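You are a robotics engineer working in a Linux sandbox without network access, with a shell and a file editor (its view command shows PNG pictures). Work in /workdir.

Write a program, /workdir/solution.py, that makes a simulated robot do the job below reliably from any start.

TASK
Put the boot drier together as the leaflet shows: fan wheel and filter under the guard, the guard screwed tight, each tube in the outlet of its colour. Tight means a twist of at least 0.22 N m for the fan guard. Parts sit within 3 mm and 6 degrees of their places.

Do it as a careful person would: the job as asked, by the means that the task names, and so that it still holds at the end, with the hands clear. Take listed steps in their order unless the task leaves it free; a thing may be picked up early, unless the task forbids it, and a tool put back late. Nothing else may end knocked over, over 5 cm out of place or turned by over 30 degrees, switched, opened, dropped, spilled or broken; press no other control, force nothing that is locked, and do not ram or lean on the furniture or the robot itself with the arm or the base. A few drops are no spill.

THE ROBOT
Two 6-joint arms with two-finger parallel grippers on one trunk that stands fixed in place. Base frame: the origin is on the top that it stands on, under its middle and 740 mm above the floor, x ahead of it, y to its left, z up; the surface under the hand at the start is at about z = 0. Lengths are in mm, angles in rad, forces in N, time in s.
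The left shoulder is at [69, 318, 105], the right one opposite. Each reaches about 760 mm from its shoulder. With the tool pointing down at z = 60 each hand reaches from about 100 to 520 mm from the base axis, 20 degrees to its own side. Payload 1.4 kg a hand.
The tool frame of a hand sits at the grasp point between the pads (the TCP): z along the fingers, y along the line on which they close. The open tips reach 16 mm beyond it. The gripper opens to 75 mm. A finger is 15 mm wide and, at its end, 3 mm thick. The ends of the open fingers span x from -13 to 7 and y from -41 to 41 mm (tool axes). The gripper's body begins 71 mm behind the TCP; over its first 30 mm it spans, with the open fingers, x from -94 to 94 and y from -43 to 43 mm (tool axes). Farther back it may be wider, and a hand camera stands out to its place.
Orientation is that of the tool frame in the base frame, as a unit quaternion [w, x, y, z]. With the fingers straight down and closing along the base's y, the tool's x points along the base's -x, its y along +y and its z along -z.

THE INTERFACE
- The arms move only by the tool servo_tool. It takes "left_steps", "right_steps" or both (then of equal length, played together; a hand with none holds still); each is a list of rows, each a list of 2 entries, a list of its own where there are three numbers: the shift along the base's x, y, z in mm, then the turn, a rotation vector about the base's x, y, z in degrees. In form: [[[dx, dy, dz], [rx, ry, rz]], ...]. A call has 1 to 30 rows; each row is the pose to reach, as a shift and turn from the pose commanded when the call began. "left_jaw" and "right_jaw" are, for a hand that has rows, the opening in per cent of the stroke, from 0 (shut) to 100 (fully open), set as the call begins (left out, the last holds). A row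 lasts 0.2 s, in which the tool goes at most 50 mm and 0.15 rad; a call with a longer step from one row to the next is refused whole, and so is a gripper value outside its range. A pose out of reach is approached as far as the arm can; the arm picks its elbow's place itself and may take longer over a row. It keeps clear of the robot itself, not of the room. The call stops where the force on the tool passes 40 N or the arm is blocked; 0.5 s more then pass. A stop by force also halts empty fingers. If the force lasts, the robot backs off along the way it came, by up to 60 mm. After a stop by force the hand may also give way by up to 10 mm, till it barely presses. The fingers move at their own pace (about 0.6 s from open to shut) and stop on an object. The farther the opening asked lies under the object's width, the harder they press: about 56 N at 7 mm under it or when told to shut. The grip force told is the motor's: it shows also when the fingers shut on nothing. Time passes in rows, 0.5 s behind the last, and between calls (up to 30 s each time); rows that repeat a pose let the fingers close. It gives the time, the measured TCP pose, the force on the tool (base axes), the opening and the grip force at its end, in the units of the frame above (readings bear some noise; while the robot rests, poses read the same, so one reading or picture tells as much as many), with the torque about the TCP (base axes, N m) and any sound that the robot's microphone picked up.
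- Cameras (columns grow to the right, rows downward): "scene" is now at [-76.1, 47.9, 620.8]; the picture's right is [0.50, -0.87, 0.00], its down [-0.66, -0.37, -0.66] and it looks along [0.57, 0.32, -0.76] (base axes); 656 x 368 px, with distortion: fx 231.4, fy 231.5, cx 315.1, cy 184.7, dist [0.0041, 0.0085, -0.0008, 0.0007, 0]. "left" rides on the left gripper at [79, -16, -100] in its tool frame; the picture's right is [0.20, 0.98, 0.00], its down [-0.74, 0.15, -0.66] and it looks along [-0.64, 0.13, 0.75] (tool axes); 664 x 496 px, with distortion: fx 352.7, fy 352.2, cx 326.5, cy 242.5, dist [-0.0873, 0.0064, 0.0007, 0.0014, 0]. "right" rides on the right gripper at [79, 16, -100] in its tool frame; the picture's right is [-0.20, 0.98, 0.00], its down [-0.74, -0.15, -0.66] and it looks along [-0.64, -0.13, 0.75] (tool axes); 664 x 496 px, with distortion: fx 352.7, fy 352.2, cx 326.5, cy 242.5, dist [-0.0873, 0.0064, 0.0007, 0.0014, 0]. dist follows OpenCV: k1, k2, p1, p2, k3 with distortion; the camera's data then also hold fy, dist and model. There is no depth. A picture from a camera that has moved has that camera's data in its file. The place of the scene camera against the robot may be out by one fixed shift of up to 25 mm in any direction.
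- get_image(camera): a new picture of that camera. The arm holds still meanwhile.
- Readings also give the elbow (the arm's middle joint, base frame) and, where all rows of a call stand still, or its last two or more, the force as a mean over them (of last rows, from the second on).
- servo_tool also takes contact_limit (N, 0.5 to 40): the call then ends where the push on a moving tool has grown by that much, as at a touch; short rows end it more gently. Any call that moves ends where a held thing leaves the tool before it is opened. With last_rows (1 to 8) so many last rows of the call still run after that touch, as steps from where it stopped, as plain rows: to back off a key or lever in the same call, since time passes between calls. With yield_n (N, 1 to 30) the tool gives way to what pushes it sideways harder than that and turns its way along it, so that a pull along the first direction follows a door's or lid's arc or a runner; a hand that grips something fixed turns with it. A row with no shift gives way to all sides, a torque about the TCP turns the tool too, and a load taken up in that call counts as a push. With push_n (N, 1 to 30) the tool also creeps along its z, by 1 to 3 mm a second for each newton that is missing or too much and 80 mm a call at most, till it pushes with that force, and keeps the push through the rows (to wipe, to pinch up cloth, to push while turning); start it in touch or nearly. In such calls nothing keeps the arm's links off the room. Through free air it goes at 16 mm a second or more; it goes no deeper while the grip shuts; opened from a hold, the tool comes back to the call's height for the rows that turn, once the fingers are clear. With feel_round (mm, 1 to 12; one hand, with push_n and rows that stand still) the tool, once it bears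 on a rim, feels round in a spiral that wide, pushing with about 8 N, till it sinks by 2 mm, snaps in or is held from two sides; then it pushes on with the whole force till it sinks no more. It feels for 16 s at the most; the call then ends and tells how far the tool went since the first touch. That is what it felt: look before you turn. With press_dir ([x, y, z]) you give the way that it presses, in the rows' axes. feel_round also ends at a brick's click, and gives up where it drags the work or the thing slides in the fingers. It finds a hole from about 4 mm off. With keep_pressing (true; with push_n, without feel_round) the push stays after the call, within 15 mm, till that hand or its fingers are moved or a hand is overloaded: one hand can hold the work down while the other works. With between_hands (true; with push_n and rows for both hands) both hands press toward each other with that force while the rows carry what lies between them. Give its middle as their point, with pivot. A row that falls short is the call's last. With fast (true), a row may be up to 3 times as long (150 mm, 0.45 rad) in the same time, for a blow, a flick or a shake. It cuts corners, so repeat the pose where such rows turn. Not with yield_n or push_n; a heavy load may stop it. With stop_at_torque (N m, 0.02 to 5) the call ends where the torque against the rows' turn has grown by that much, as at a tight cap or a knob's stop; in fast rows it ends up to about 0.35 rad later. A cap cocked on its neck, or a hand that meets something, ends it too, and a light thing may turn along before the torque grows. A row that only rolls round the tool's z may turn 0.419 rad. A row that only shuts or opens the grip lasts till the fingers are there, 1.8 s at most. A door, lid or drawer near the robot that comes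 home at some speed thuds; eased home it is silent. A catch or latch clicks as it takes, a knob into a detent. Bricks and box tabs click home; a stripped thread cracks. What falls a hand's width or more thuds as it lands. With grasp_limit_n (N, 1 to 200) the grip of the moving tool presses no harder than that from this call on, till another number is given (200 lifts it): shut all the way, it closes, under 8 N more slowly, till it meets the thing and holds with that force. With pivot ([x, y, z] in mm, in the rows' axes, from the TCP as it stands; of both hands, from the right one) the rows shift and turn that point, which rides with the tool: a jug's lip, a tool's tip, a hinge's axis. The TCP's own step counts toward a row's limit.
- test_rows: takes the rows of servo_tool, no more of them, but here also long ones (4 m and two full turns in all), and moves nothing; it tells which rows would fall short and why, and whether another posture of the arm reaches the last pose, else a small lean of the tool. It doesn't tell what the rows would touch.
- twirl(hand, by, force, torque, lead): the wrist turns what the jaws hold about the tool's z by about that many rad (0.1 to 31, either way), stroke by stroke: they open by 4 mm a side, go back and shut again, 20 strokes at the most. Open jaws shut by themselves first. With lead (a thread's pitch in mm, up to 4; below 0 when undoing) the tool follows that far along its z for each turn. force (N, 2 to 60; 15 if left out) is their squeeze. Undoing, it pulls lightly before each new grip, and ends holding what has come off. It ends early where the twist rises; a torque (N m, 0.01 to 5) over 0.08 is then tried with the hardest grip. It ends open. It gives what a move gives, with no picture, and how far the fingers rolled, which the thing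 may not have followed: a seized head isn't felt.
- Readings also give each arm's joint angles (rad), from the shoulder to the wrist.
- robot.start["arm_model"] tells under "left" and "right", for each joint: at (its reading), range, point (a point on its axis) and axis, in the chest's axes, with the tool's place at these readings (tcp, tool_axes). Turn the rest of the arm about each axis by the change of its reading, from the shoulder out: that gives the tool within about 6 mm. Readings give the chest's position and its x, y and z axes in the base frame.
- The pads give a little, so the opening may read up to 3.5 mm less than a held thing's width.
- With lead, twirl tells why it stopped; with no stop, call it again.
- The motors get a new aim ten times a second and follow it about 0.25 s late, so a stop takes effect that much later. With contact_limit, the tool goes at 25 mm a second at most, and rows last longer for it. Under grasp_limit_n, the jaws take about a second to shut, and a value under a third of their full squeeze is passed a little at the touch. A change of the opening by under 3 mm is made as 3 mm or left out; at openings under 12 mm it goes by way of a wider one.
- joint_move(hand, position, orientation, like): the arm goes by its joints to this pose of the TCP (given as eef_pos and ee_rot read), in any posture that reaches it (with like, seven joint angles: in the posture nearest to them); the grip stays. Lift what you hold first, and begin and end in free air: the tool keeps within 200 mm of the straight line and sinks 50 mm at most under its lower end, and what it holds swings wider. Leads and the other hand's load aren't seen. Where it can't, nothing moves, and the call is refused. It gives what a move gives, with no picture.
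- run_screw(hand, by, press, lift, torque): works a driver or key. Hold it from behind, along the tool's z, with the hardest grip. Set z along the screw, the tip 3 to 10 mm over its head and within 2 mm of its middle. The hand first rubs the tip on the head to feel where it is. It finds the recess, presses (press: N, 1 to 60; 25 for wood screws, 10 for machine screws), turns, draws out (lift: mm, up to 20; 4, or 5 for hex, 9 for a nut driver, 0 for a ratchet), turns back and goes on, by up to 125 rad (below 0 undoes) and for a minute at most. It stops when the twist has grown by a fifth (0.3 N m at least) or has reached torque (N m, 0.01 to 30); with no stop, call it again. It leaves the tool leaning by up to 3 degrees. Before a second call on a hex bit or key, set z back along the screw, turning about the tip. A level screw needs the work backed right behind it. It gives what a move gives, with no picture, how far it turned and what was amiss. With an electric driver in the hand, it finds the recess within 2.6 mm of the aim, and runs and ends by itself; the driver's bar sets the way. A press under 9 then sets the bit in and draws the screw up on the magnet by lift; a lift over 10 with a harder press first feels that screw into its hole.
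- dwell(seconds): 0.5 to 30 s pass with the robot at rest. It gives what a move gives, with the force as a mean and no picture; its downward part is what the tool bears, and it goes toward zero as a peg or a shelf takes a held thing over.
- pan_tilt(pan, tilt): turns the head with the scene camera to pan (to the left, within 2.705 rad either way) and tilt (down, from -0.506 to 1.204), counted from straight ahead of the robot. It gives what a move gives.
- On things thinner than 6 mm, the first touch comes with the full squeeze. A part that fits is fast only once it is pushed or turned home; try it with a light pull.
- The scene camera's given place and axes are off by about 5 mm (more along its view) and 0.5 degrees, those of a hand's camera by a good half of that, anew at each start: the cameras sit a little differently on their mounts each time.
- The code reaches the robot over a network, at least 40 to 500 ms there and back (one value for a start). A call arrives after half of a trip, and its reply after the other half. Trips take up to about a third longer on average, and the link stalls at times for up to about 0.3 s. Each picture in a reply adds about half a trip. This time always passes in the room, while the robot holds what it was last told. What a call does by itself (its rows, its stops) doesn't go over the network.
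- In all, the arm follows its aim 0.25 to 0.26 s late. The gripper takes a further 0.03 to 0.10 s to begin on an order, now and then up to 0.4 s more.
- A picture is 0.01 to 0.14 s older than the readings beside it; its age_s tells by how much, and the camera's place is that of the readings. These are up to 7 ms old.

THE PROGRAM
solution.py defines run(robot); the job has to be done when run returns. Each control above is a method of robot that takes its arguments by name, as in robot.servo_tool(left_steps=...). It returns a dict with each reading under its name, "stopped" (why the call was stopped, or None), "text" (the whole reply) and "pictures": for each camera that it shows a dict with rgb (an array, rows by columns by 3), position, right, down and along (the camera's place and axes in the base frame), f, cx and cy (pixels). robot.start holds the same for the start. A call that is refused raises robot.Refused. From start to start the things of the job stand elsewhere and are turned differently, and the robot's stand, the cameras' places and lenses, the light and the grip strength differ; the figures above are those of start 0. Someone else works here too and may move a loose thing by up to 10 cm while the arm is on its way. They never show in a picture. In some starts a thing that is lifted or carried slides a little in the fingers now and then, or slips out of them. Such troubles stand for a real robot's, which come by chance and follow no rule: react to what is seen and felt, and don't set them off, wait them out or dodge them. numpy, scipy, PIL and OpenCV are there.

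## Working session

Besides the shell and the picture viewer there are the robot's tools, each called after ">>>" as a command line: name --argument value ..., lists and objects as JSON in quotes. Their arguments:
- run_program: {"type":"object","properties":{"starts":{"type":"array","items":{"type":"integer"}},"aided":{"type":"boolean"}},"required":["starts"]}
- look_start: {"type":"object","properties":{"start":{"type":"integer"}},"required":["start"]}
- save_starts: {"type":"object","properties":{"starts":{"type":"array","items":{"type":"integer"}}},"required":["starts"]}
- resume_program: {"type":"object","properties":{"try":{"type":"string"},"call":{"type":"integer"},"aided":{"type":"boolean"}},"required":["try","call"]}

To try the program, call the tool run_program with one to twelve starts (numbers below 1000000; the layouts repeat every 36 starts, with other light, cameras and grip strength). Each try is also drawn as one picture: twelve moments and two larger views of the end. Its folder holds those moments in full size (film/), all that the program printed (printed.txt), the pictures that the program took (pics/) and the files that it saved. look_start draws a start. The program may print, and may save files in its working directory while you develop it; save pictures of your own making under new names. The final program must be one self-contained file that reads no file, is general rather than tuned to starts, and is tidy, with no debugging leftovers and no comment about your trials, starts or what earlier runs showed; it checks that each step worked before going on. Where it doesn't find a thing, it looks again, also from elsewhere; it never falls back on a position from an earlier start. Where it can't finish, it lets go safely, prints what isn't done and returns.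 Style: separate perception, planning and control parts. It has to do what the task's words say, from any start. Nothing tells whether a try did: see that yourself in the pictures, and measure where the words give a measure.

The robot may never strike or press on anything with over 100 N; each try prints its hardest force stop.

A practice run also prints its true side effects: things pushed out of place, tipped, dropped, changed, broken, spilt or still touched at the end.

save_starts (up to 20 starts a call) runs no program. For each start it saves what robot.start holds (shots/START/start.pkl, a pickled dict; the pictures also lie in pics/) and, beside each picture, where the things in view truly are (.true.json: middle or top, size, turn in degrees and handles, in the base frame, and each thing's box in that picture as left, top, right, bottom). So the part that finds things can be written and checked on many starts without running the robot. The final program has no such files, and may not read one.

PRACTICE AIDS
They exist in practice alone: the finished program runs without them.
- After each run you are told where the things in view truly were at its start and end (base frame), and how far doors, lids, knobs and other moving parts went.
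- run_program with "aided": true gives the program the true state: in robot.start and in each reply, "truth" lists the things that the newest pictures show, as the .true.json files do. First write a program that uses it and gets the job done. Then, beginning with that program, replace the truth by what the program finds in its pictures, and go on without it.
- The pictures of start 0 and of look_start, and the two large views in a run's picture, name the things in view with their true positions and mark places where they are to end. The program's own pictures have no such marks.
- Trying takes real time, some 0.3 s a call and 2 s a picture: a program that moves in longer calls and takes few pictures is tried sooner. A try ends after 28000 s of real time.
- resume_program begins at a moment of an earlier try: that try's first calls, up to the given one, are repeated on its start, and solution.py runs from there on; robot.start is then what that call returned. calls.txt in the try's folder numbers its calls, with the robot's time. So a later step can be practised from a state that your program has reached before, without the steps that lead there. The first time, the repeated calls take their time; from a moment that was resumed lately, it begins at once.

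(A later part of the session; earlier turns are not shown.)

>>> run_program --starts '[1056,1057,1058,1059,1060,1061,1062,1063,1064,1065,1066,1067]' --aided false

```text
start 1056: the program ran to its end; ended at 716 s after 431 calls; force stops 0; side effects: none; picture: runs/039_start1056/film.png
truly, at the start (base frame, mm): fan wheel middle [226.0, -200.0, 10.0], turned -43.0 degrees; air filter middle [334.0, -299.0, 6.0], turned -60.0 degrees; charcoal pot middle [195.0, -146.0, 15.0], turned -27.0 degrees; charcoal pot middle [388.0, -338.0, 15.0], turned -70.0 degrees; glove tube middle [149.0, 40.0, 45.0], turned -25.0 degrees; glove nozzle middle [596.0, -412.0, 42.0], turned -79.0 degrees; boot tube middle [182.0, 113.0, 60.0], turned -25.0 degrees; boot nozzle middle [674.0, -396.0, 37.0], turned -79.0 degrees; boot tube middle [246.0, 84.0, 60.0], turned -25.0 degrees; boot nozzle middle [688.0, -465.0, 37.0], turned -79.0 degrees; glove tube middle [212.0, 11.0, 45.0], turned -25.0 degrees; glove nozzle middle [610.0, -480.0, 42.0], turned -79.0 degrees; fan guard middle [261.0, -343.0, 10.0], turned -38.0 degrees; tube board middle [197.0, 62.0, 11.0], turned -25.0 degrees; leaflet middle [540.0, 58.0, 133.0], turned -55.0 degrees
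truly, at the end (base frame, mm): air filter middle [404.0, -205.0, 72.0], turned -41.0 degrees; charcoal pot middle [456.0, -305.0, 60.0], turned -77.0 degrees; charcoal pot middle [303.0, -152.0, 60.0], turned -34.0 degrees; glove tube middle [323.0, -88.0, 80.0], turned -65.0 degrees; glove nozzle middle [323.0, -88.0, 135.0], turned -35.0 degrees; boot tube middle [476.0, -241.0, 95.0], turned -94.0 degrees; boot nozzle middle [367.0, -132.0, 160.0], turned -45.0 degrees; boot tube middle [367.0, -132.0, 95.0], turned -65.0 degrees; boot nozzle middle [476.0, -241.0, 160.0], turned -65.0 degrees; glove tube middle [520.0, -285.0, 80.0], turned -81.0 degrees; glove nozzle middle [520.0, -285.0, 135.0], turned -56.0 degrees; fan guard middle [403.0, -205.0, 71.0], turned -16.0 degrees; tube board middle [197.0, 62.0, 11.0], turned -25.0 degrees; blower base middle [403.0, -205.0, 35.0], turned -45.0 degrees; leaflet middle [540.0, 58.0, 133.0], turned -55.0 degrees

start 1057: the program ran to its end; ended at 801 s after 451 calls; force stops 0; side effects: none; picture: runs/039_start1057/film.png
truly, at the start (base frame, mm): fan wheel middle [402.0, 382.0, 10.0], turned -159.0 degrees; air filter middle [370.0, 280.0, 6.0], turned -131.0 degrees; charcoal pot middle [567.0, 403.0, 15.0], turned -146.0 degrees; charcoal pot middle [296.0, 307.0, 15.0], turned -163.0 degrees; glove tube middle [774.0, 444.0, 45.0], turned -155.0 degrees; glove nozzle middle [148.0, 81.0, 42.0], turned -123.0 degrees; boot tube middle [808.0, 371.0, 60.0], turned -155.0 degrees; boot nozzle middle [215.0, 37.0, 37.0], turned -123.0 degrees; boot tube middle [744.0, 342.0, 60.0], turned -155.0 degrees; boot nozzle middle [176.0, -21.0, 37.0], turned -123.0 degrees; glove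 tube middle [710.0, 414.0, 45.0], turned -155.0 degrees; glove nozzle middle [109.0, 23.0, 42.0], turned -123.0 degrees; fan guard middle [293.0, 217.0, 10.0], turned -128.0 degrees; nozzle holder middle [162.0, 30.0, 11.0], turned -123.0 degrees; leaflet middle [701.0, 31.0, 133.0], turned -137.0 degrees
truly, at the end (base frame, mm): air filter middle [467.0, 198.0, 72.0], turned -144.0 degrees; charcoal pot middle [367.0, 145.0, 60.0], turned 180.0 degrees; charcoal pot middle [520.0, 298.0, 60.0], turned -162.0 degrees; glove tube middle [386.0, 81.0, 80.0], turned 153.0 degrees; glove nozzle middle [386.0, 82.0, 135.0], turned -85.0 degrees; boot tube middle [430.0, 125.0, 95.0], turned 174.0 degrees; boot nozzle middle [431.0, 125.0, 160.0], turned -85.0 degrees; boot tube middle [539.0, 234.0, 95.0], turned -145.0 degrees; boot nozzle middle [539.0, 234.0, 160.0], turned -45.0 degrees; glove tube middle [585.0, 279.0, 80.0], turned -171.0 degrees; glove nozzle middle [586.0, 279.0, 135.0], turned -36.0 degrees; fan guard middle [467.0, 198.0, 71.0], turned -130.0 degrees; blower base middle [467.0, 198.0, 35.0], turned -135.0 degrees; nozzle holder middle [162.0, 30.0, 11.0], turned -123.0 degrees; leaflet middle [701.0, 31.0, 133.0], turned -137.0 degrees

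start 1058: the program ran to its end; ended at 723 s after 442 calls; force stops 0; side effects: none; picture: runs/039_start1058/film.png
truly, at the start (base frame, mm): fan wheel middle [390.0, 404.0, 10.0], turned -153.0 degrees; air filter middle [346.0, 324.0, 6.0], turned -140.0 degrees; charcoal pot middle [343.0, 447.0, 15.0], turned -140.0 degrees; charcoal pot middle [240.0, 352.0, 15.0], turned -167.0 degrees; glove tube middle [650.0, 572.0, 45.0], turned -159.0 degrees; glove nozzle middle [196.0, 55.0, 42.0], turned -117.0 degrees; boot tube middle [678.0, 497.0, 60.0], turned -159.0 degrees; boot nozzle middle [268.0, 19.0, 37.0], turned -117.0 degrees; boot tube middle [613.0, 473.0, 60.0], turned -159.0 degrees; boot nozzle middle [236.0, -44.0, 37.0], turned -117.0 degrees; glove tube middle [584.0, 547.0, 45.0], turned -159.0 degrees; glove nozzle middle [165.0, -8.0, 42.0], turned -117.0 degrees; fan guard middle [272.0, 272.0, 10.0], turned -133.0 degrees; leaflet middle [534.0, -16.0, 133.0], turned -126.0 degrees; nozzle holder middle [216.0, 5.0, 11.0], turned -117.0 degrees
truly, at the end (base frame, mm): air filter middle [432.0, 234.0, 72.0], turned -156.0 degrees; charcoal pot middle [485.0, 333.0, 60.0], turned -166.0 degrees; charcoal pot middle [332.0, 180.0, 60.0], turned 147.0 degrees; glove tube middle [351.0, 117.0, 80.0], turned 148.0 degrees; glove nozzle middle [352.0, 117.0, 135.0], turned -95.0 degrees; boot tube middle [396.0, 160.0, 95.0], turned 153.0 degrees; boot nozzle middle [504.0, 270.0, 160.0], turned -55.0 degrees; boot tube middle [504.0, 270.0, 95.0], turned 175.0 degrees; boot nozzle middle [397.0, 160.0, 160.0], turned -86.0 degrees; glove tube middle [550.0, 314.0, 80.0], turned -171.0 degrees; glove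 nozzle middle [550.0, 314.0, 135.0], turned -45.0 degrees; fan guard middle [432.0, 233.0, 71.0], turned -140.0 degrees; leaflet middle [534.0, -16.0, 133.0], turned -126.0 degrees; blower base middle [432.0, 233.0, 35.0], turned -135.0 degrees; nozzle holder middle [216.0, 6.0, 11.0], turned -117.0 degrees

start 1059: the program ran to its end; ended at 837 s after 444 calls; force stops 0; side effects: none; picture: runs/039_start1059/film.png
truly, at the start (base frame, mm): fan wheel middle [313.0, 365.0, 10.0], turned -116.0 degrees; air filter middle [353.0, 302.0, 6.0], turned -132.0 degrees; charcoal pot middle [504.0, 432.0, 15.0], turned -141.0 degrees; charcoal pot middle [213.0, 331.0, 15.0], turned -169.0 degrees; glove tube middle [551.0, 605.0, 45.0], turned -137.0 degrees; glove nozzle middle [220.0, 87.0, 42.0], turned -143.0 degrees; boot tube middle [606.0, 546.0, 60.0], turned -137.0 degrees; boot nozzle middle [268.0, 23.0, 37.0], turned -143.0 degrees; boot tube middle [555.0, 498.0, 60.0], turned -137.0 degrees; boot nozzle middle [212.0, -19.0, 37.0], turned -143.0 degrees; glove tube middle [500.0, 557.0, 45.0], turned -137.0 degrees; glove nozzle middle [164.0, 45.0, 42.0], turned -143.0 degrees; fan guard middle [279.0, 262.0, 10.0], turned -149.0 degrees; leaflet middle [571.0, -96.0, 133.0], turned -133.0 degrees; nozzle holder middle [216.0, 34.0, 11.0], turned -143.0 degrees; tube board middle [553.0, 551.0, 11.0], turned -137.0 degrees
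truly, at the end (base frame, mm): air filter middle [432.0, 234.0, 72.0], turned -126.0 degrees; charcoal pot middle [484.0, 333.0, 60.0], turned 172.0 degrees; charcoal pot middle [332.0, 180.0, 60.0], turned 130.0 degrees; glove tube middle [351.0, 117.0, 80.0], turned 144.0 degrees; glove nozzle middle [549.0, 314.0, 135.0], turned -85.0 degrees; boot tube middle [395.0, 161.0, 95.0], turned 175.0 degrees; boot nozzle middle [503.0, 270.0, 160.0], turned -95.0 degrees; boot tube middle [503.0, 269.0, 95.0], turned -169.0 degrees; boot nozzle middle [395.0, 161.0, 160.0], turned -105.0 degrees; glove tube middle [548.0, 314.0, 80.0], turned -170.0 degrees; glove nozzle middle [351.0, 117.0, 135.0], turned -115.0 degrees; fan guard middle [431.0, 233.0, 71.0], turned -159.0 degrees; blower base middle [431.0, 233.0, 35.0], turned -135.0 degrees; leaflet middle [571.0, -96.0, 133.0], turned -133.0 degrees; nozzle holder middle [216.0, 35.0, 11.0], turned -143.0 degrees

start 1060: the program ran to its end; ended at 747 s after 429 calls; force stops 0; side effects: none; picture: runs/039_start1060/film.png
truly, at the start (base frame, mm): fan wheel middle [451.0, 405.0, 10.0], turned -149.0 degrees; air filter middle [323.0, 354.0, 6.0], turned -109.0 degrees; charcoal pot middle [369.0, 420.0, 15.0], turned -134.0 degrees; charcoal pot middle [276.0, 83.0, 15.0], turned -134.0 degrees; glove tube middle [604.0, 556.0, 45.0], turned -168.0 degrees; glove nozzle middle [104.0, 164.0, 42.0], turned -142.0 degrees; boot tube middle [620.0, 478.0, 60.0], turned -168.0 degrees; boot nozzle middle [153.0, 101.0, 37.0], turned -142.0 degrees; boot tube middle [552.0, 463.0, 60.0], turned -168.0 degrees; boot nozzle middle [97.0, 58.0, 37.0], turned -142.0 degrees; glove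 tube middle [535.0, 542.0, 45.0], turned -168.0 degrees; glove nozzle middle [48.0, 121.0, 42.0], turned -142.0 degrees; fan guard middle [260.0, 249.0, 10.0], turned -150.0 degrees; leaflet middle [645.0, 38.0, 133.0], turned -152.0 degrees; tube board middle [578.0, 510.0, 11.0], turned -168.0 degrees
truly, at the end (base frame, mm): air filter middle [432.0, 234.0, 72.0], turned -140.0 degrees; charcoal pot middle [484.0, 333.0, 60.0], turned -150.0 degrees; charcoal pot middle [332.0, 181.0, 60.0], turned -116.0 degrees; glove tube middle [351.0, 116.0, 80.0], turned 135.0 degrees; glove nozzle middle [351.0, 117.0, 135.0], turned -145.0 degrees; boot tube middle [395.0, 161.0, 95.0], turned 145.0 degrees; boot nozzle middle [396.0, 161.0, 160.0], turned -105.0 degrees; boot tube middle [504.0, 270.0, 95.0], turned 164.0 degrees; boot nozzle middle [505.0, 270.0, 160.0], turned -45.0 degrees; glove tube middle [549.0, 314.0, 80.0], turned 164.0 degrees; glove nozzle middle [549.0, 314.0, 135.0], turned -115.0 degrees; fan guard middle [432.0, 234.0, 71.0], turned -151.0 degrees; blower base middle [432.0, 234.0, 35.0], turned -135.0 degrees; nozzle holder middle [101.0, 111.0, 11.0], turned -142.0 degrees; leaflet middle [645.0, 38.0, 133.0], turned -152.0 degrees

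start 1061: the program ran to its end; ended at 867 s after 469 calls; force stops 0; side effects: none; picture: runs/039_start1061/film.png
truly, at the start (base frame, mm): fan wheel middle [414.0, 378.0, 10.0], turned -107.0 degrees; air filter middle [324.0, 356.0, 6.0], turned -123.0 degrees; charcoal pot middle [333.0, 449.0, 15.0], turned -95.0 degrees; charcoal pot middle [192.0, 183.0, 15.0], turned -118.0 degrees; glove tube middle [644.0, 585.0, 45.0], turned -167.0 degrees; glove nozzle middle [141.0, 111.0, 42.0], turned -135.0 degrees; boot tube middle [662.0, 507.0, 60.0], turned -167.0 degrees; boot nozzle middle [198.0, 55.0, 37.0], turned -135.0 degrees; boot tube middle [594.0, 491.0, 60.0], turned -167.0 degrees; boot nozzle middle [149.0, 5.0, 37.0], turned -135.0 degrees; glove tube middle [576.0, 569.0, 45.0], turned -167.0 degrees; glove nozzle middle [92.0, 61.0, 42.0], turned -135.0 degrees; fan guard middle [302.0, 258.0, 10.0], turned -130.0 degrees; leaflet middle [571.0, -81.0, 133.0], turned -128.0 degrees; nozzle holder middle [145.0, 58.0, 11.0], turned -135.0 degrees
truly, at the end (base frame, mm): air filter middle [432.0, 234.0, 72.0], turned -110.0 degrees; charcoal pot middle [484.0, 333.0, 60.0], turned -119.0 degrees; charcoal pot middle [331.0, 181.0, 60.0], turned -102.0 degrees; glove tube middle [351.0, 117.0, 80.0], turned 146.0 degrees; glove nozzle middle [351.0, 117.0, 135.0], turned -104.0 degrees; boot tube middle [395.0, 161.0, 95.0], turned 147.0 degrees; boot nozzle middle [396.0, 161.0, 160.0], turned -95.0 degrees; boot tube middle [505.0, 270.0, 95.0], turned 166.0 degrees; boot nozzle middle [505.0, 270.0, 160.0], turned -46.0 degrees; glove tube middle [549.0, 314.0, 80.0], turned 178.0 degrees; glove nozzle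 middle [549.0, 314.0, 135.0], turned -45.0 degrees; fan guard middle [432.0, 233.0, 71.0], turned -119.0 degrees; blower base middle [432.0, 233.0, 35.0], turned -135.0 degrees; leaflet middle [571.0, -81.0, 133.0], turned -128.0 degrees; nozzle holder middle [145.0, 58.0, 11.0], turned -135.0 degrees

start 1062: the program ran to its end; ended at 1065 s after 531 calls; force stops 0; side effects: none; picture: runs/039_start1062/film.png
truly, at the start (base frame, mm): fan wheel middle [321.0, 386.0, 10.0], turned -122.0 degrees; air filter middle [342.0, 295.0, 6.0], turned -133.0 degrees; charcoal pot middle [429.0, 442.0, 15.0], turned -131.0 degrees; charcoal pot middle [254.0, 196.0, 15.0], turned -130.0 degrees; glove tube middle [525.0, 587.0, 45.0], turned -107.0 degrees; glove nozzle middle [111.0, 178.0, 42.0], turned -141.0 degrees; boot tube middle [602.0, 563.0, 60.0], turned -107.0 degrees; boot nozzle middle [162.0, 116.0, 37.0], turned -141.0 degrees; boot tube middle [581.0, 496.0, 60.0], turned -107.0 degrees; boot nozzle middle [107.0, 72.0, 37.0], turned -141.0 degrees; glove tube middle [505.0, 520.0, 45.0], turned -107.0 degrees; glove nozzle middle [57.0, 134.0, 42.0], turned -141.0 degrees; fan guard middle [238.0, 285.0, 10.0], turned -157.0 degrees; blower base middle [431.0, 233.0, 35.0], turned -135.0 degrees; tube board middle [553.0, 542.0, 11.0], turned -107.0 degrees; leaflet middle [610.0, 9.0, 133.0], turned -155.0 degrees
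truly, at the end (base frame, mm): air filter middle [431.0, 233.0, 72.0], turned -126.0 degrees; charcoal pot middle [332.0, 181.0, 60.0], turned -179.0 degrees; charcoal pot middle [485.0, 333.0, 60.0], turned -102.0 degrees; glove tube middle [352.0, 116.0, 80.0], turned -171.0 degrees; glove nozzle middle [352.0, 116.0, 135.0], turned -145.0 degrees; boot tube middle [396.0, 161.0, 95.0], turned -151.0 degrees; boot nozzle middle [396.0, 161.0, 160.0], turned -125.0 degrees; boot tube middle [505.0, 270.0, 95.0], turned -135.0 degrees; boot nozzle middle [506.0, 270.0, 160.0], turned -39.0 degrees; glove tube middle [549.0, 314.0, 80.0], turned -125.0 degrees; glove nozzle middle [550.0, 314.0, 135.0], turned -126.0 degrees; fan guard middle [432.0, 233.0, 71.0], turned -177.0 degrees; blower base middle [432.0, 233.0, 35.0], turned -135.0 degrees; leaflet middle [610.0, 9.0, 133.0], turned -155.0 degrees; nozzle holder middle [110.0, 125.0, 11.0], turned -141.0 degrees

start 1063: the program ran to its end; ended at 708 s after 443 calls; force stops 0; side effects: none; picture: runs/039_start1063/film.png
truly, at the start (base frame, mm): fan wheel middle [425.0, 424.0, 10.0], turned -133.0 degrees; air filter middle [328.0, 329.0, 6.0], turned -100.0 degrees; charcoal pot middle [323.0, 463.0, 15.0], turned -125.0 degrees; charcoal pot middle [187.0, 204.0, 15.0], turned -154.0 degrees; glove tube middle [569.0, 535.0, 45.0], turned -139.0 degrees; glove nozzle middle [171.0, 113.0, 42.0], turned -140.0 degrees; boot tube middle [621.0, 474.0, 60.0], turned -139.0 degrees; boot nozzle middle [222.0, 52.0, 37.0], turned -140.0 degrees; boot tube middle [568.0, 429.0, 60.0], turned -139.0 degrees; boot nozzle middle [169.0, 6.0, 37.0], turned -140.0 degrees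; glove tube middle [516.0, 490.0, 45.0], turned -139.0 degrees; glove nozzle middle [117.0, 68.0, 42.0], turned -140.0 degrees; fan guard middle [239.0, 280.0, 10.0], turned -121.0 degrees; tube board middle [569.0, 482.0, 11.0], turned -139.0 degrees; leaflet middle [607.0, 68.0, 133.0], turned -122.0 degrees; nozzle holder middle [170.0, 60.0, 11.0], turned -140.0 degrees
truly, at the end (base frame, mm): air filter middle [432.0, 233.0, 72.0], turned -126.0 degrees; charcoal pot middle [484.0, 333.0, 60.0], turned -152.0 degrees; charcoal pot middle [332.0, 181.0, 60.0], turned -163.0 degrees; glove tube middle [350.0, 117.0, 80.0], turned 153.0 degrees; glove nozzle middle [350.0, 116.0, 135.0], turned -115.0 degrees; boot tube middle [395.0, 161.0, 95.0], turned 175.0 degrees; boot nozzle middle [396.0, 161.0, 160.0], turned -104.0 degrees; boot tube middle [504.0, 270.0, 95.0], turned -155.0 degrees; boot nozzle middle [505.0, 270.0, 160.0], turned -45.0 degrees; glove tube middle [549.0, 314.0, 80.0], turned -155.0 degrees; glove nozzle middle [549.0, 314.0, 135.0], turned -55.0 degrees; fan guard middle [431.0, 233.0, 71.0], turned -147.0 degrees; blower base middle [431.0, 233.0, 35.0], turned -135.0 degrees; nozzle holder middle [170.0, 60.0, 11.0], turned -140.0 degrees; leaflet middle [607.0, 68.0, 133.0], turned -122.0 degrees

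start 1064: the program ran to its end; ended at 770 s after 440 calls; force stops 0; side effects: none; picture: runs/039_start1064/film.png
truly, at the start (base frame, mm): fan wheel middle [397.0, 410.0, 10.0], turned -151.0 degrees; air filter middle [342.0, 349.0, 6.0], turned -126.0 degrees; charcoal pot middle [506.0, 454.0, 15.0], turned -125.0 degrees; charcoal pot middle [178.0, 210.0, 15.0], turned -136.0 degrees; glove tube middle [631.0, 519.0, 45.0], turned -123.0 degrees; glove nozzle middle [203.0, 73.0, 42.0], turned -117.0 degrees; boot nozzle middle [274.0, 37.0, 37.0], turned -117.0 degrees; boot tube middle [660.0, 416.0, 60.0], turned -123.0 degrees; boot nozzle middle [243.0, -26.0, 37.0], turned -117.0 degrees; glove tube middle [593.0, 460.0, 45.0], turned -123.0 degrees; glove nozzle middle [171.0, 10.0, 42.0], turned -117.0 degrees; fan guard middle [262.0, 261.0, 10.0], turned -157.0 degrees; blower base middle [431.0, 233.0, 35.0], turned -135.0 degrees; leaflet middle [534.0, 19.0, 133.0], turned -139.0 degrees; tube board middle [646.0, 467.0, 11.0], turned -123.0 degrees; nozzle holder middle [223.0, 24.0, 11.0], turned -117.0 degrees
truly, at the end (base frame, mm): air filter middle [432.0, 233.0, 72.0], turned -144.0 degrees; charcoal pot middle [484.0, 333.0, 60.0], turned -137.0 degrees; charcoal pot middle [332.0, 181.0, 60.0], turned -145.0 degrees; glove tube middle [350.0, 116.0, 80.0], turned -171.0 degrees; glove nozzle middle [549.0, 314.0, 135.0], turned -55.0 degrees; boot tube middle [395.0, 161.0, 95.0], turned -169.0 degrees; boot nozzle middle [395.0, 161.0, 160.0], turned -95.0 degrees; boot tube middle [505.0, 269.0, 95.0], turned -135.0 degrees; boot nozzle middle [505.0, 270.0, 160.0], turned -48.0 degrees;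 glove tube middle [549.0, 314.0, 80.0], turned -135.0 degrees; glove nozzle middle [351.0, 116.0, 135.0], turned -86.0 degrees; fan guard middle [432.0, 233.0, 71.0], turned -170.0 degrees; blower base middle [432.0, 233.0, 35.0], turned -135.0 degrees; leaflet middle [534.0, 19.0, 133.0], turned -139.0 degrees; nozzle holder middle [223.0, 24.0, 11.0], turned -117.0 degrees

start 1065: the program ran to its end; ended at 814 s after 446 calls; force stops 0; side effects: none; picture: runs/039_start1065/film.png
truly, at the start (base frame, mm): fan wheel middle [528.0, -293.0, 10.0], turned 140.0 degrees; air filter middle [481.0, -199.0, 6.0], turned 155.0 degrees; charcoal pot middle [611.0, -225.0, 15.0], turned 162.0 degrees; charcoal pot middle [383.0, -68.0, 15.0], turned 137.0 degrees; glove tube middle [622.0, -522.0, 45.0], turned 159.0 degrees; glove nozzle middle [226.0, -36.0, 42.0], turned 148.0 degrees; boot tube middle [594.0, -597.0, 60.0], turned 159.0 degrees; boot nozzle middle [183.0, -104.0, 37.0], turned 148.0 degrees; boot tube middle [528.0, -572.0, 60.0], turned 159.0 degrees; boot nozzle middle [124.0, -66.0, 37.0], turned 148.0 degrees; glove nozzle middle [167.0, 1.0, 42.0], turned 148.0 degrees; fan guard middle [437.0, -101.0, 10.0], turned 130.0 degrees; blower base middle [375.0, -290.0, 35.0], turned 135.0 degrees; leaflet middle [253.0, -561.0, 133.0], turned 137.0 degrees; tube board middle [575.0, -547.0, 11.0], turned 159.0 degrees; nozzle holder middle [175.0, -51.0, 11.0], turned 148.0 degrees
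truly, at the end (base frame, mm): charcoal pot middle [321.0, -190.0, 60.0], turned 177.0 degrees; charcoal pot middle [475.0, -343.0, 60.0], turned 90.0 degrees; glove tube middle [257.0, -210.0, 80.0], turned -76.0 degrees; glove nozzle middle [455.0, -407.0, 135.0], turned 76.0 degrees; boot tube middle [302.0, -254.0, 95.0], turned -65.0 degrees; boot nozzle middle [303.0, -254.0, 160.0], turned 105.0 degrees; boot tube middle [410.0, -363.0, 95.0], turned -176.0 degrees; boot nozzle middle [411.0, -363.0, 160.0], turned 45.0 degrees; glove tube middle [454.0, -407.0, 80.0], turned 171.0 degrees; glove nozzle middle [256.0, -210.0, 135.0], turned 95.0 degrees; fan guard middle [375.0, -290.0, 71.0], turned 89.0 degrees; blower base middle [375.0, -290.0, 35.0], turned 135.0 degrees; leaflet middle [253.0, -561.0, 133.0], turned 137.0 degrees; nozzle holder middle [175.0, -52.0, 11.0], turned 147.0 degrees

start 1066: the program ran to its end; ended at 775 s after 434 calls; force stops 0; side effects: none; picture: runs/039_start1066/film.png
truly, at the start (base frame, mm): fan wheel middle [346.0, 403.0, 10.0], turned -108.0 degrees; air filter middle [356.0, 308.0, 6.0], turned -138.0 degrees; charcoal pot middle [460.0, 415.0, 15.0], turned -117.0 degrees; charcoal pot middle [301.0, 238.0, 15.0], turned -127.0 degrees; glove tube middle [745.0, 476.0, 45.0], turned -152.0 degrees; glove nozzle middle [107.0, 149.0, 42.0], turned -131.0 degrees; boot tube middle [782.0, 405.0, 60.0], turned -152.0 degrees; boot nozzle middle [166.0, 96.0, 37.0], turned -131.0 degrees; boot tube middle [720.0, 372.0, 60.0], turned -152.0 degrees; boot nozzle middle [120.0, 43.0, 37.0], turned -131.0 degrees; glove tube middle [683.0, 443.0, 45.0], turned -152.0 degrees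; glove nozzle middle [60.0, 96.0, 42.0], turned -131.0 degrees; fan guard middle [256.0, 297.0, 10.0], turned -136.0 degrees; leaflet middle [567.0, 39.0, 133.0], turned -131.0 degrees
truly, at the end (base frame, mm): air filter middle [432.0, 233.0, 72.0], turned -130.0 degrees; charcoal pot middle [485.0, 333.0, 60.0], turned -133.0 degrees; charcoal pot middle [332.0, 180.0, 60.0], turned -123.0 degrees; glove tube middle [351.0, 116.0, 80.0], turned 136.0 degrees; glove nozzle middle [351.0, 116.0, 135.0], turned -125.0 degrees; boot tube middle [395.0, 161.0, 95.0], turned 152.0 degrees; boot nozzle middle [395.0, 162.0, 160.0], turned -95.0 degrees; boot tube middle [504.0, 270.0, 95.0], turned -135.0 degrees; boot nozzle middle [504.0, 270.0, 160.0], turned -45.0 degrees; glove tube middle [549.0, 314.0, 80.0], turned -142.0 degrees; glove nozzle middle [549.0, 314.0, 135.0], turned -95.0 degrees; fan guard middle [432.0, 233.0, 71.0], turned -172.0 degrees; blower base middle [432.0, 233.0, 35.0], turned -135.0 degrees; leaflet middle [567.0, 39.0, 133.0], turned -131.0 degrees; nozzle holder middle [113.0, 96.0, 11.0], turned -132.0 degrees

start 1067: the program ran to its end; ended at 724 s after 439 calls; force stops 0; side effects: none; picture: runs/039_start1067/film.png
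truly, at the start (base frame, mm): fan wheel middle [447.0, 350.0, 10.0], turned -137.0 degrees; air filter middle [389.0, 300.0, 6.0], turned -122.0 degrees; charcoal pot middle [464.0, 422.0, 15.0], turned -130.0 degrees; charcoal pot middle [252.0, 111.0, 15.0], turned -107.0 degrees; glove tube middle [626.0, 502.0, 45.0], turned -118.0 degrees; glove nozzle middle [169.0, 58.0, 42.0], turned -142.0 degrees; boot tube middle [696.0, 464.0, 60.0], turned -118.0 degrees; boot nozzle middle [219.0, -5.0, 37.0], turned -142.0 degrees; boot tube middle [664.0, 402.0, 60.0], turned -118.0 degrees; boot nozzle middle [164.0, -48.0, 37.0], turned -142.0 degrees; glove tube middle [593.0, 440.0, 45.0], turned -118.0 degrees; glove nozzle middle [114.0, 15.0, 42.0], turned -142.0 degrees; fan guard middle [278.0, 239.0, 10.0], turned -155.0 degrees; blower base middle [467.0, 198.0, 35.0], turned -135.0 degrees; tube board middle [645.0, 452.0, 11.0], turned -118.0 degrees; leaflet middle [712.0, 116.0, 133.0], turned -132.0 degrees
truly, at the end (base frame, mm): air filter middle [467.0, 198.0, 72.0], turned -143.0 degrees; charcoal pot middle [519.0, 298.0, 60.0], turned -142.0 degrees; charcoal pot middle [367.0, 145.0, 60.0], turned -86.0 degrees; glove tube middle [385.0, 81.0, 80.0], turned -171.0 degrees; glove nozzle middle [385.0, 81.0, 135.0], turned -115.0 degrees; boot tube middle [430.0, 126.0, 95.0], turned -169.0 degrees; boot nozzle middle [539.0, 235.0, 160.0], turned -65.0 degrees; boot tube middle [539.0, 235.0, 95.0], turned -135.0 degrees; boot nozzle middle [430.0, 125.0, 160.0], turned -95.0 degrees; glove tube middle [583.0, 278.0, 80.0], turned -135.0 degrees; glove nozzle middle [583.0, 279.0, 135.0], turned -55.0 degrees; fan guard middle [467.0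, 198.0, 71.0], turned -156.0 degrees; blower base middle [467.0, 198.0, 35.0], turned -135.0 degrees; nozzle holder middle [166.0, 5.0, 11.0], turned -142.0 degrees
```

```bash
cd /workdir; for r in 037_start1032 038_start1044 039_start1067; do cmp solution.py runs/$r/solution.py && echo same $r; done; cat runs/03[789]_start*/printed.txt | wc -c; for d in runs/03[789]_start*; do echo -n "${d##*start}:$(ls $d/pics/*.png | grep -vc scene)/$(ls $d/pics/*scene.png | wc -l) "; done; echo; cat dev/freplay.py | head -60; cat dev/fshow.py | head -30
```

```text
same 037_start1032
same 038_start1044
same 039_start1067
0
1032:84/3 1033:88/3 1034:83/3 1035:86/3 1036:83/3 1037:88/3 1038:83/3 1039:83/3 1040:83/3 1041:84/3 1042:87/3 1043:89/3 1044:84/3 1045:84/3 1046:91/3 1047:82/3 1048:83/3 1049:88/3 1050:84/3 1051:84/3 1052:85/3 1053:90/3 1054:84/3 1055:82/3 1056:84/3 1057:84/3 1058:83/3 1059:84/3 1060:84/3 1061:88/3 1062:96/3 1063:84/3 1064:85/3 1065:86/3 1066:83/3 1067:83/3 
"""freplay.py RUN [pic numbers to draw] [notes]: re-runs the current dev build on the pictures of a try that has no log (needs shots/START/start.pkl)."""
import sys,glob,pickle,cv2,json,numpy as np
d=glob.glob(f'/workdir/runs/{sys.argv[1]}*')[0];args=sys.argv[2:]
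want=[int(a) for a in args if a.isdigit()]
import os
SRC=open('/workdir/solution.py').read()
for a in args:
    if '=>' in a: x,y=a.split('=>');assert x in SRC,x;SRC=SRC.replace(x,y)
exec(compile(SRC,'solution.py','exec'));_KEEP=True
st=d.split('start')[-1]
c=glob.glob(f'/workdir/runs/*_start{st}/log.pkl')
START=dict(pickle.load(open(c[0],'rb'))[0][2]) if c else pickle.load(open(f'/workdir/shots/{st}/start.pkl','rb'))
num=lambda f:int(f.split('/')[-1].split('_')[0])
P=sorted(glob.glob(d+'/pics/*.png'),key=num)
def pic(f): return dict(json.load(open(f[:-4]+'.json')),rgb=cv2.imread(f)[...,::-1].copy())
START['pictures']={f.split('_')[-1][:-4]:pic(f) for f in P[:3]};P=P[3:]
RIM=[int(a[4:]) for a in args if a.startswith('rim=')]
class Over(BaseException): pass
LAST=[0];SH=[]
class Fake:
    class Refused(Exception): pass
    start=START
    def __init__(s): s.w=74.9
    def rep(s,tool):
        h=_JOB.fitter.hand.name;x,y,z,w=Rotation.from_matrix(tool[:3,:3]).as_quat()
        wound=max([q.wound for q in _JOB.filled]+[0])
        return {h+'_eef_pos':tool[:3,3].round(1),h+'_ee_rot':[w,x,y,z],h+'_width':s.w,h+'_torque':[0,0,.7*(wound>12.8)],'stopped':None,'text':''}
    def servo_tool(s,**kw):
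        H=_JOB.fitter.hand;h=H.name;a,b=kw[h+'_steps'][-1]
        if h+'_jaw' in kw: s.w=kw[h+'_jaw']*.75 or GW[0]-1.0
        return s.rep(nudged(H.aim,np.r_[a,np.array(b)*DEG]))
    def dwell(s,**kw):
        H=_JOB.fitter.hand
        SH.extend((LAST[0],*x[1:]) for x in _SHOTS if LAST[0] in want);_SHOTS.clear()
        if not P or (want and num(P[0])>max(want)): raise Over
        if 'scene' in P[0]: return s.rep(H.read)
        return s.rep(View(pic(P[0])).told@inverse(H.arm.told_mount))
    def get_image(s,camera):
        f=P.pop(0);LAST[0]=num(f);H=_JOB.fitter.hand
        note('PIC',num(f),'off',difference(H.read,H.aim)[:3],'q',np.array2string(H.q,precision=2))
        if camera not in f: print('diverged',f);raise Over
        return {'pictures':{camera:pic(f)}}
GW=[0];_g=Fitter.grip
def g(s,grasp): GW[0]=grasp.width;return _g(s,grasp)
Fitter.grip=g
_d=Fitter.depth
Fitter.depth=lambda s,seat: 30 if LAST[0] in RIM else 0
_ob=World.observe
def ob(s,view,hand,wary=False):
    again=wary and P and 'scene' not in P[0] and num(P[0])==LAST[0]+2 and length(np.array(pic(P[0])['position'])-view.told[:3,3])<10
    if again:
        s.belief._forget_leftover(s.arms[hand],s.postures[hand]);note('    (retaken)');return None
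    return _ob(s,view,hand,False)
World.observe=ob
try: run(Fake())
except Over: pass
open(os.environ.get('N','/tmp/notes.txt'),'w').write('\n'.join(n for n in _NOTES if ' servo ' not in n and ' pic ' not in n)+'\n')
ims=[]
for n,v,pcs in SH:
    k=1.25;im=cv2.resize((255*(v.rgb/255.)**.65).astype(np.uint8),None,fx=k,fy=k,interpolation=cv2.INTER_CUBIC)
"""fshow.py RUN calls... : pictures of a try without a log; no calls: list"""
import glob,cv2,numpy as np,sys,json
sys.path.insert(0,'/workdir')
d=glob.glob('/workdir/runs/'+sys.argv[1])[0]
P=sorted([f for f in glob.glob(d+'/pics/*.png')],key=lambda f:int(f.split('/')[-1].split('_')[0]))
if len(sys.argv)==2:
    for f in P:
        j=json.load(open(f[:-4]+'.json'));print(f.split('/')[-1],{k:v for k,v in j.items() if k in('t','position','along')})
    sys.exit()
ims=[]
for n in map(int,sys.argv[2:]):
    f=[f for f in P if int(f.split('/')[-1].split('_')[0])==n][0]
    im=cv2.imread(f);im=(255*(im/255.)**.7).astype(np.uint8)
    im=cv2.resize(im[::-1,::-1] if 'scene' not in f else im,(532,398));cv2.putText(im,str(n),(5,25),0,.8,(0,255,0),2);ims.append(im)
while len(ims)%3: ims.append(ims[0]*0)
cv2.imwrite('/workdir/pics/a.png',np.vstack([np.hstack(ims[i:i+3]) for i in range(0,len(ims),3)]))
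```

```bash
cd /workdir/dev; cat > cs.py <<'E'
import glob,cv2,numpy as np,sys
d=glob.glob('/workdir/runs/*_start'+sys.argv[1])[-1];num=lambda f:int(f.split('/')[-1].split('_')[0])
P=[f for f in sorted(glob.glob(d+'/pics/*.png'),key=num) if 'scene' not in f and num(f)>25];ims=[]
for f in P:
    im=(255*(cv2.imread(f)/255.)**.7).astype(np.uint8)[::-1,::-1][130:,130:-130]
    im=cv2.resize(im,(140,126),interpolation=cv2.INTER_AREA);cv2.putText(im,str(num(f)),(2,14),0,.5,(0,255,0),1);ims.append(im)
while len(ims)%12: ims.append(ims[0]*0)
cv2.imwrite('/workdir/pics/'+sys.argv[2]+'.png',np.vstack([np.hstack(ims[i:i+12]) for i in range(0,len(ims),12)]))
E
python cs.py 1062 a; python cs.py 1065 b
```

```text
(no output)
```

View /workdir/pics/a.png

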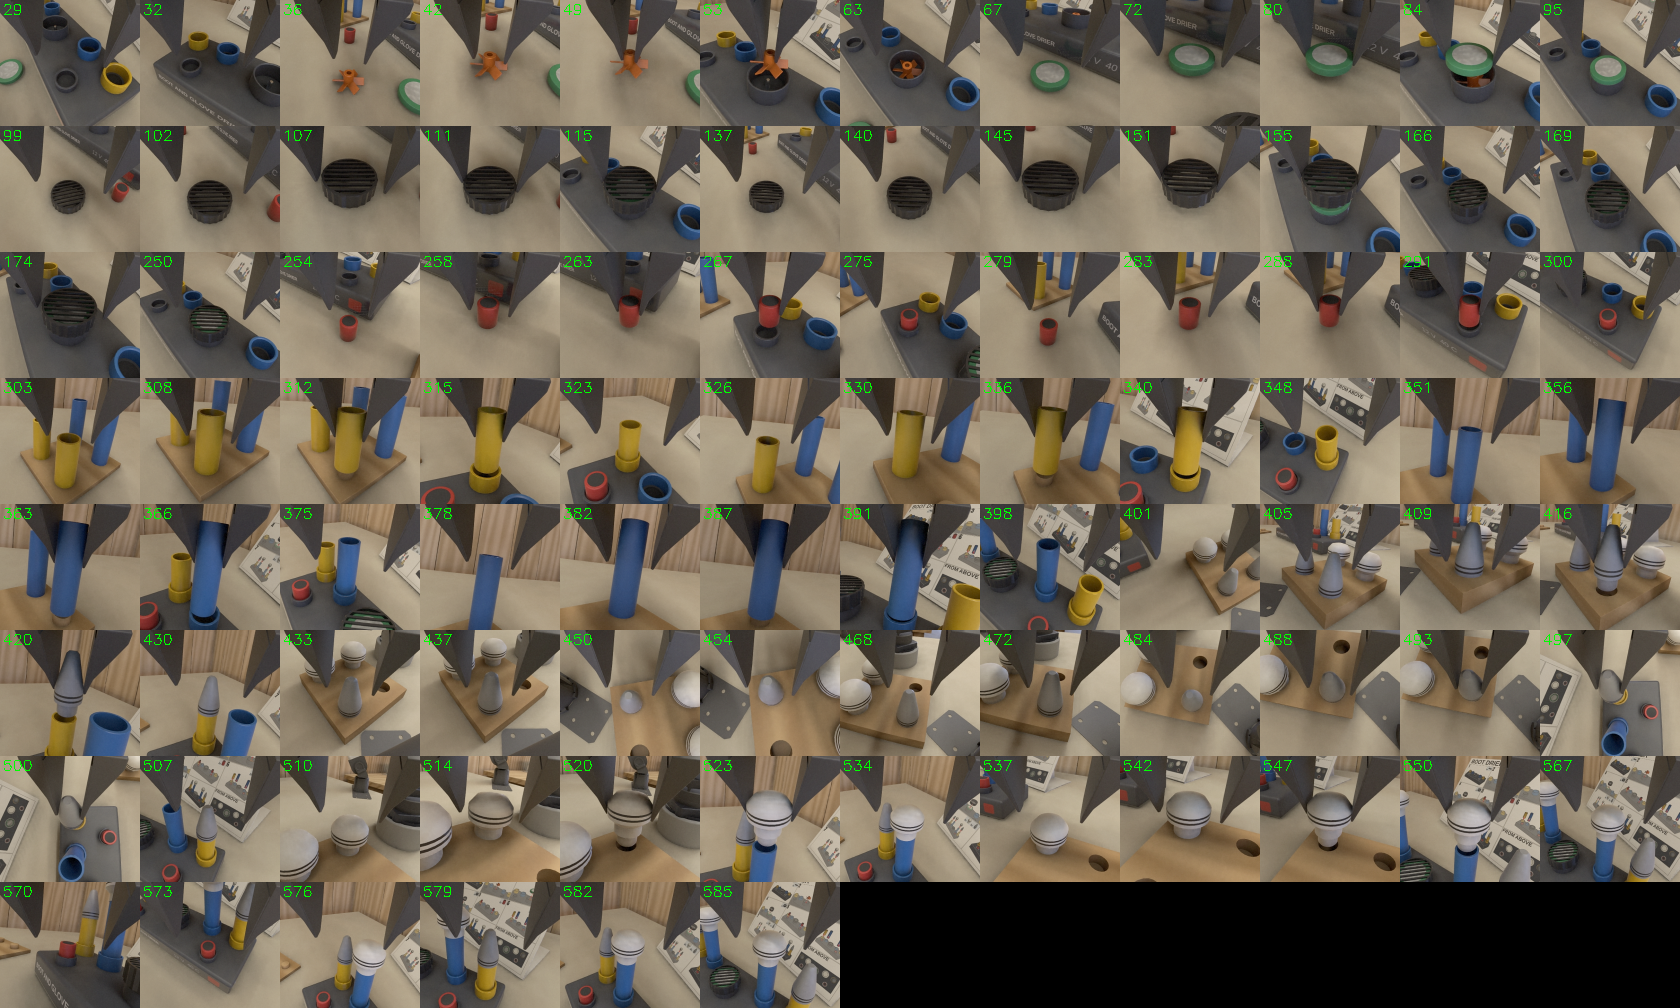

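View /workdir/pics/b.png

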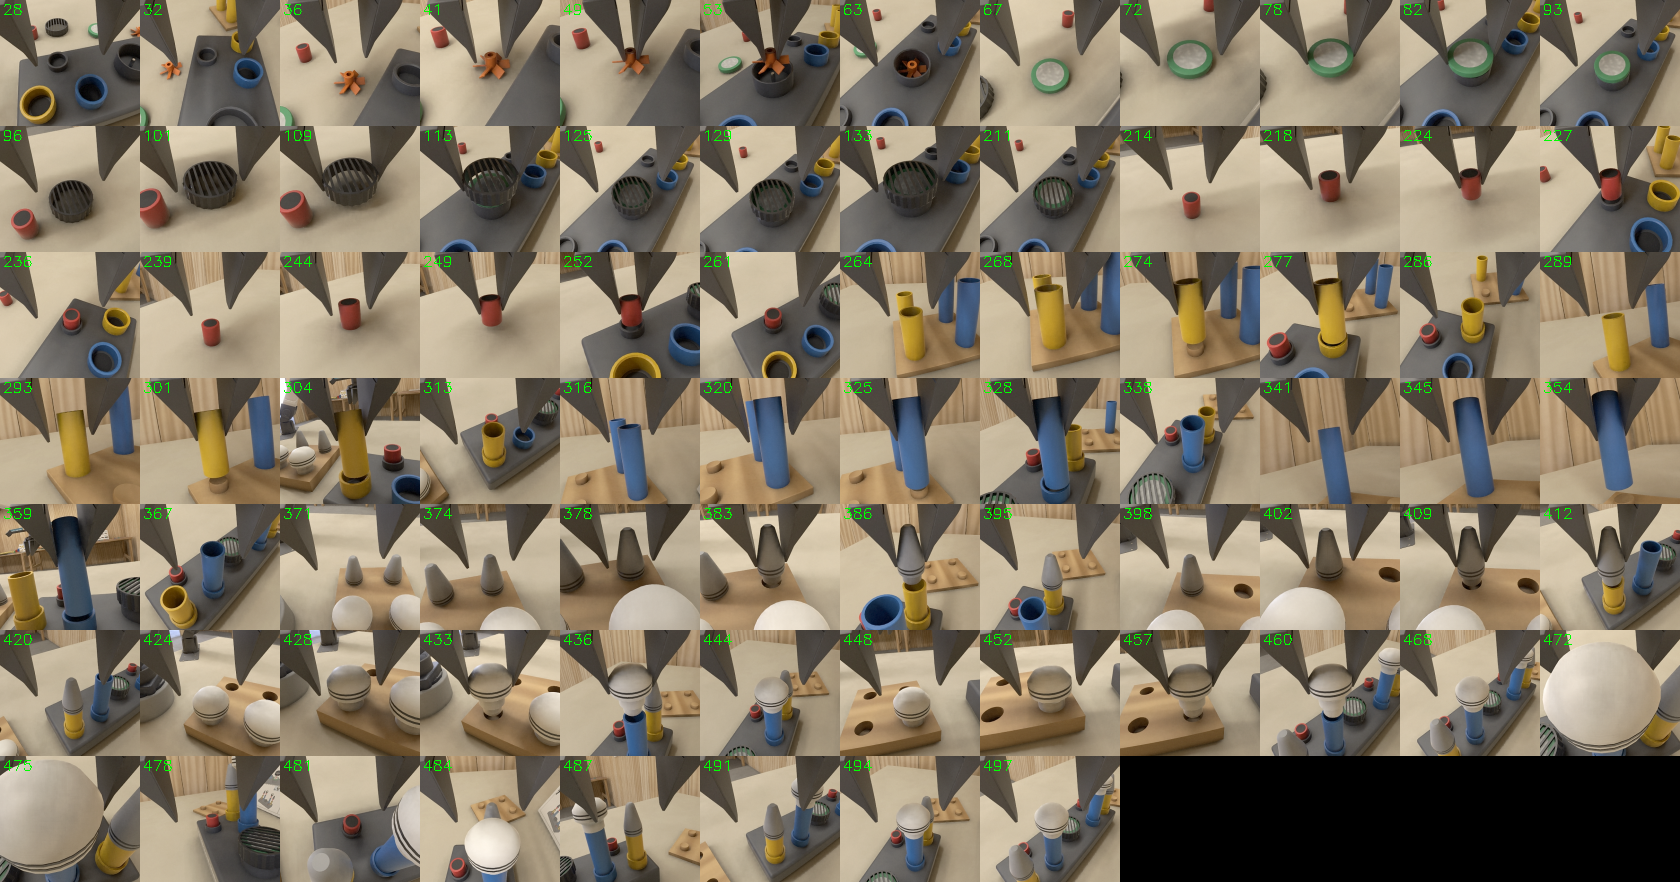

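```bash
cd /workdir && cmp solution.py solution_037.py && echo "identical to the tested build" && python -m py_compile solution.py && echo compiles && wc -l solution.py && grep -n -E "open\(|pickle|np\.load|imread|imwrite|\.save\(|truth|DEV" solution.py; grep -n -E "^(import|from) " solution.py
```

```text
identical to the tested build
compiles
2498 solution.py
1994:    def open(self, width):
2222:        hand.open(hand.width + (6 if part.kind is WHEEL else 15))
2330:                hand.open(75.0)
2357:            hand.open(hand.width + 10)
6:import contextlib
7:import copy
8:import functools
9:import itertools
11:import cv2
12:import numpy as np
13:from scipy.spatial import ConvexHull
14:from scipy.spatial.distance import cdist
15:from scipy.spatial.transform import Rotation
```

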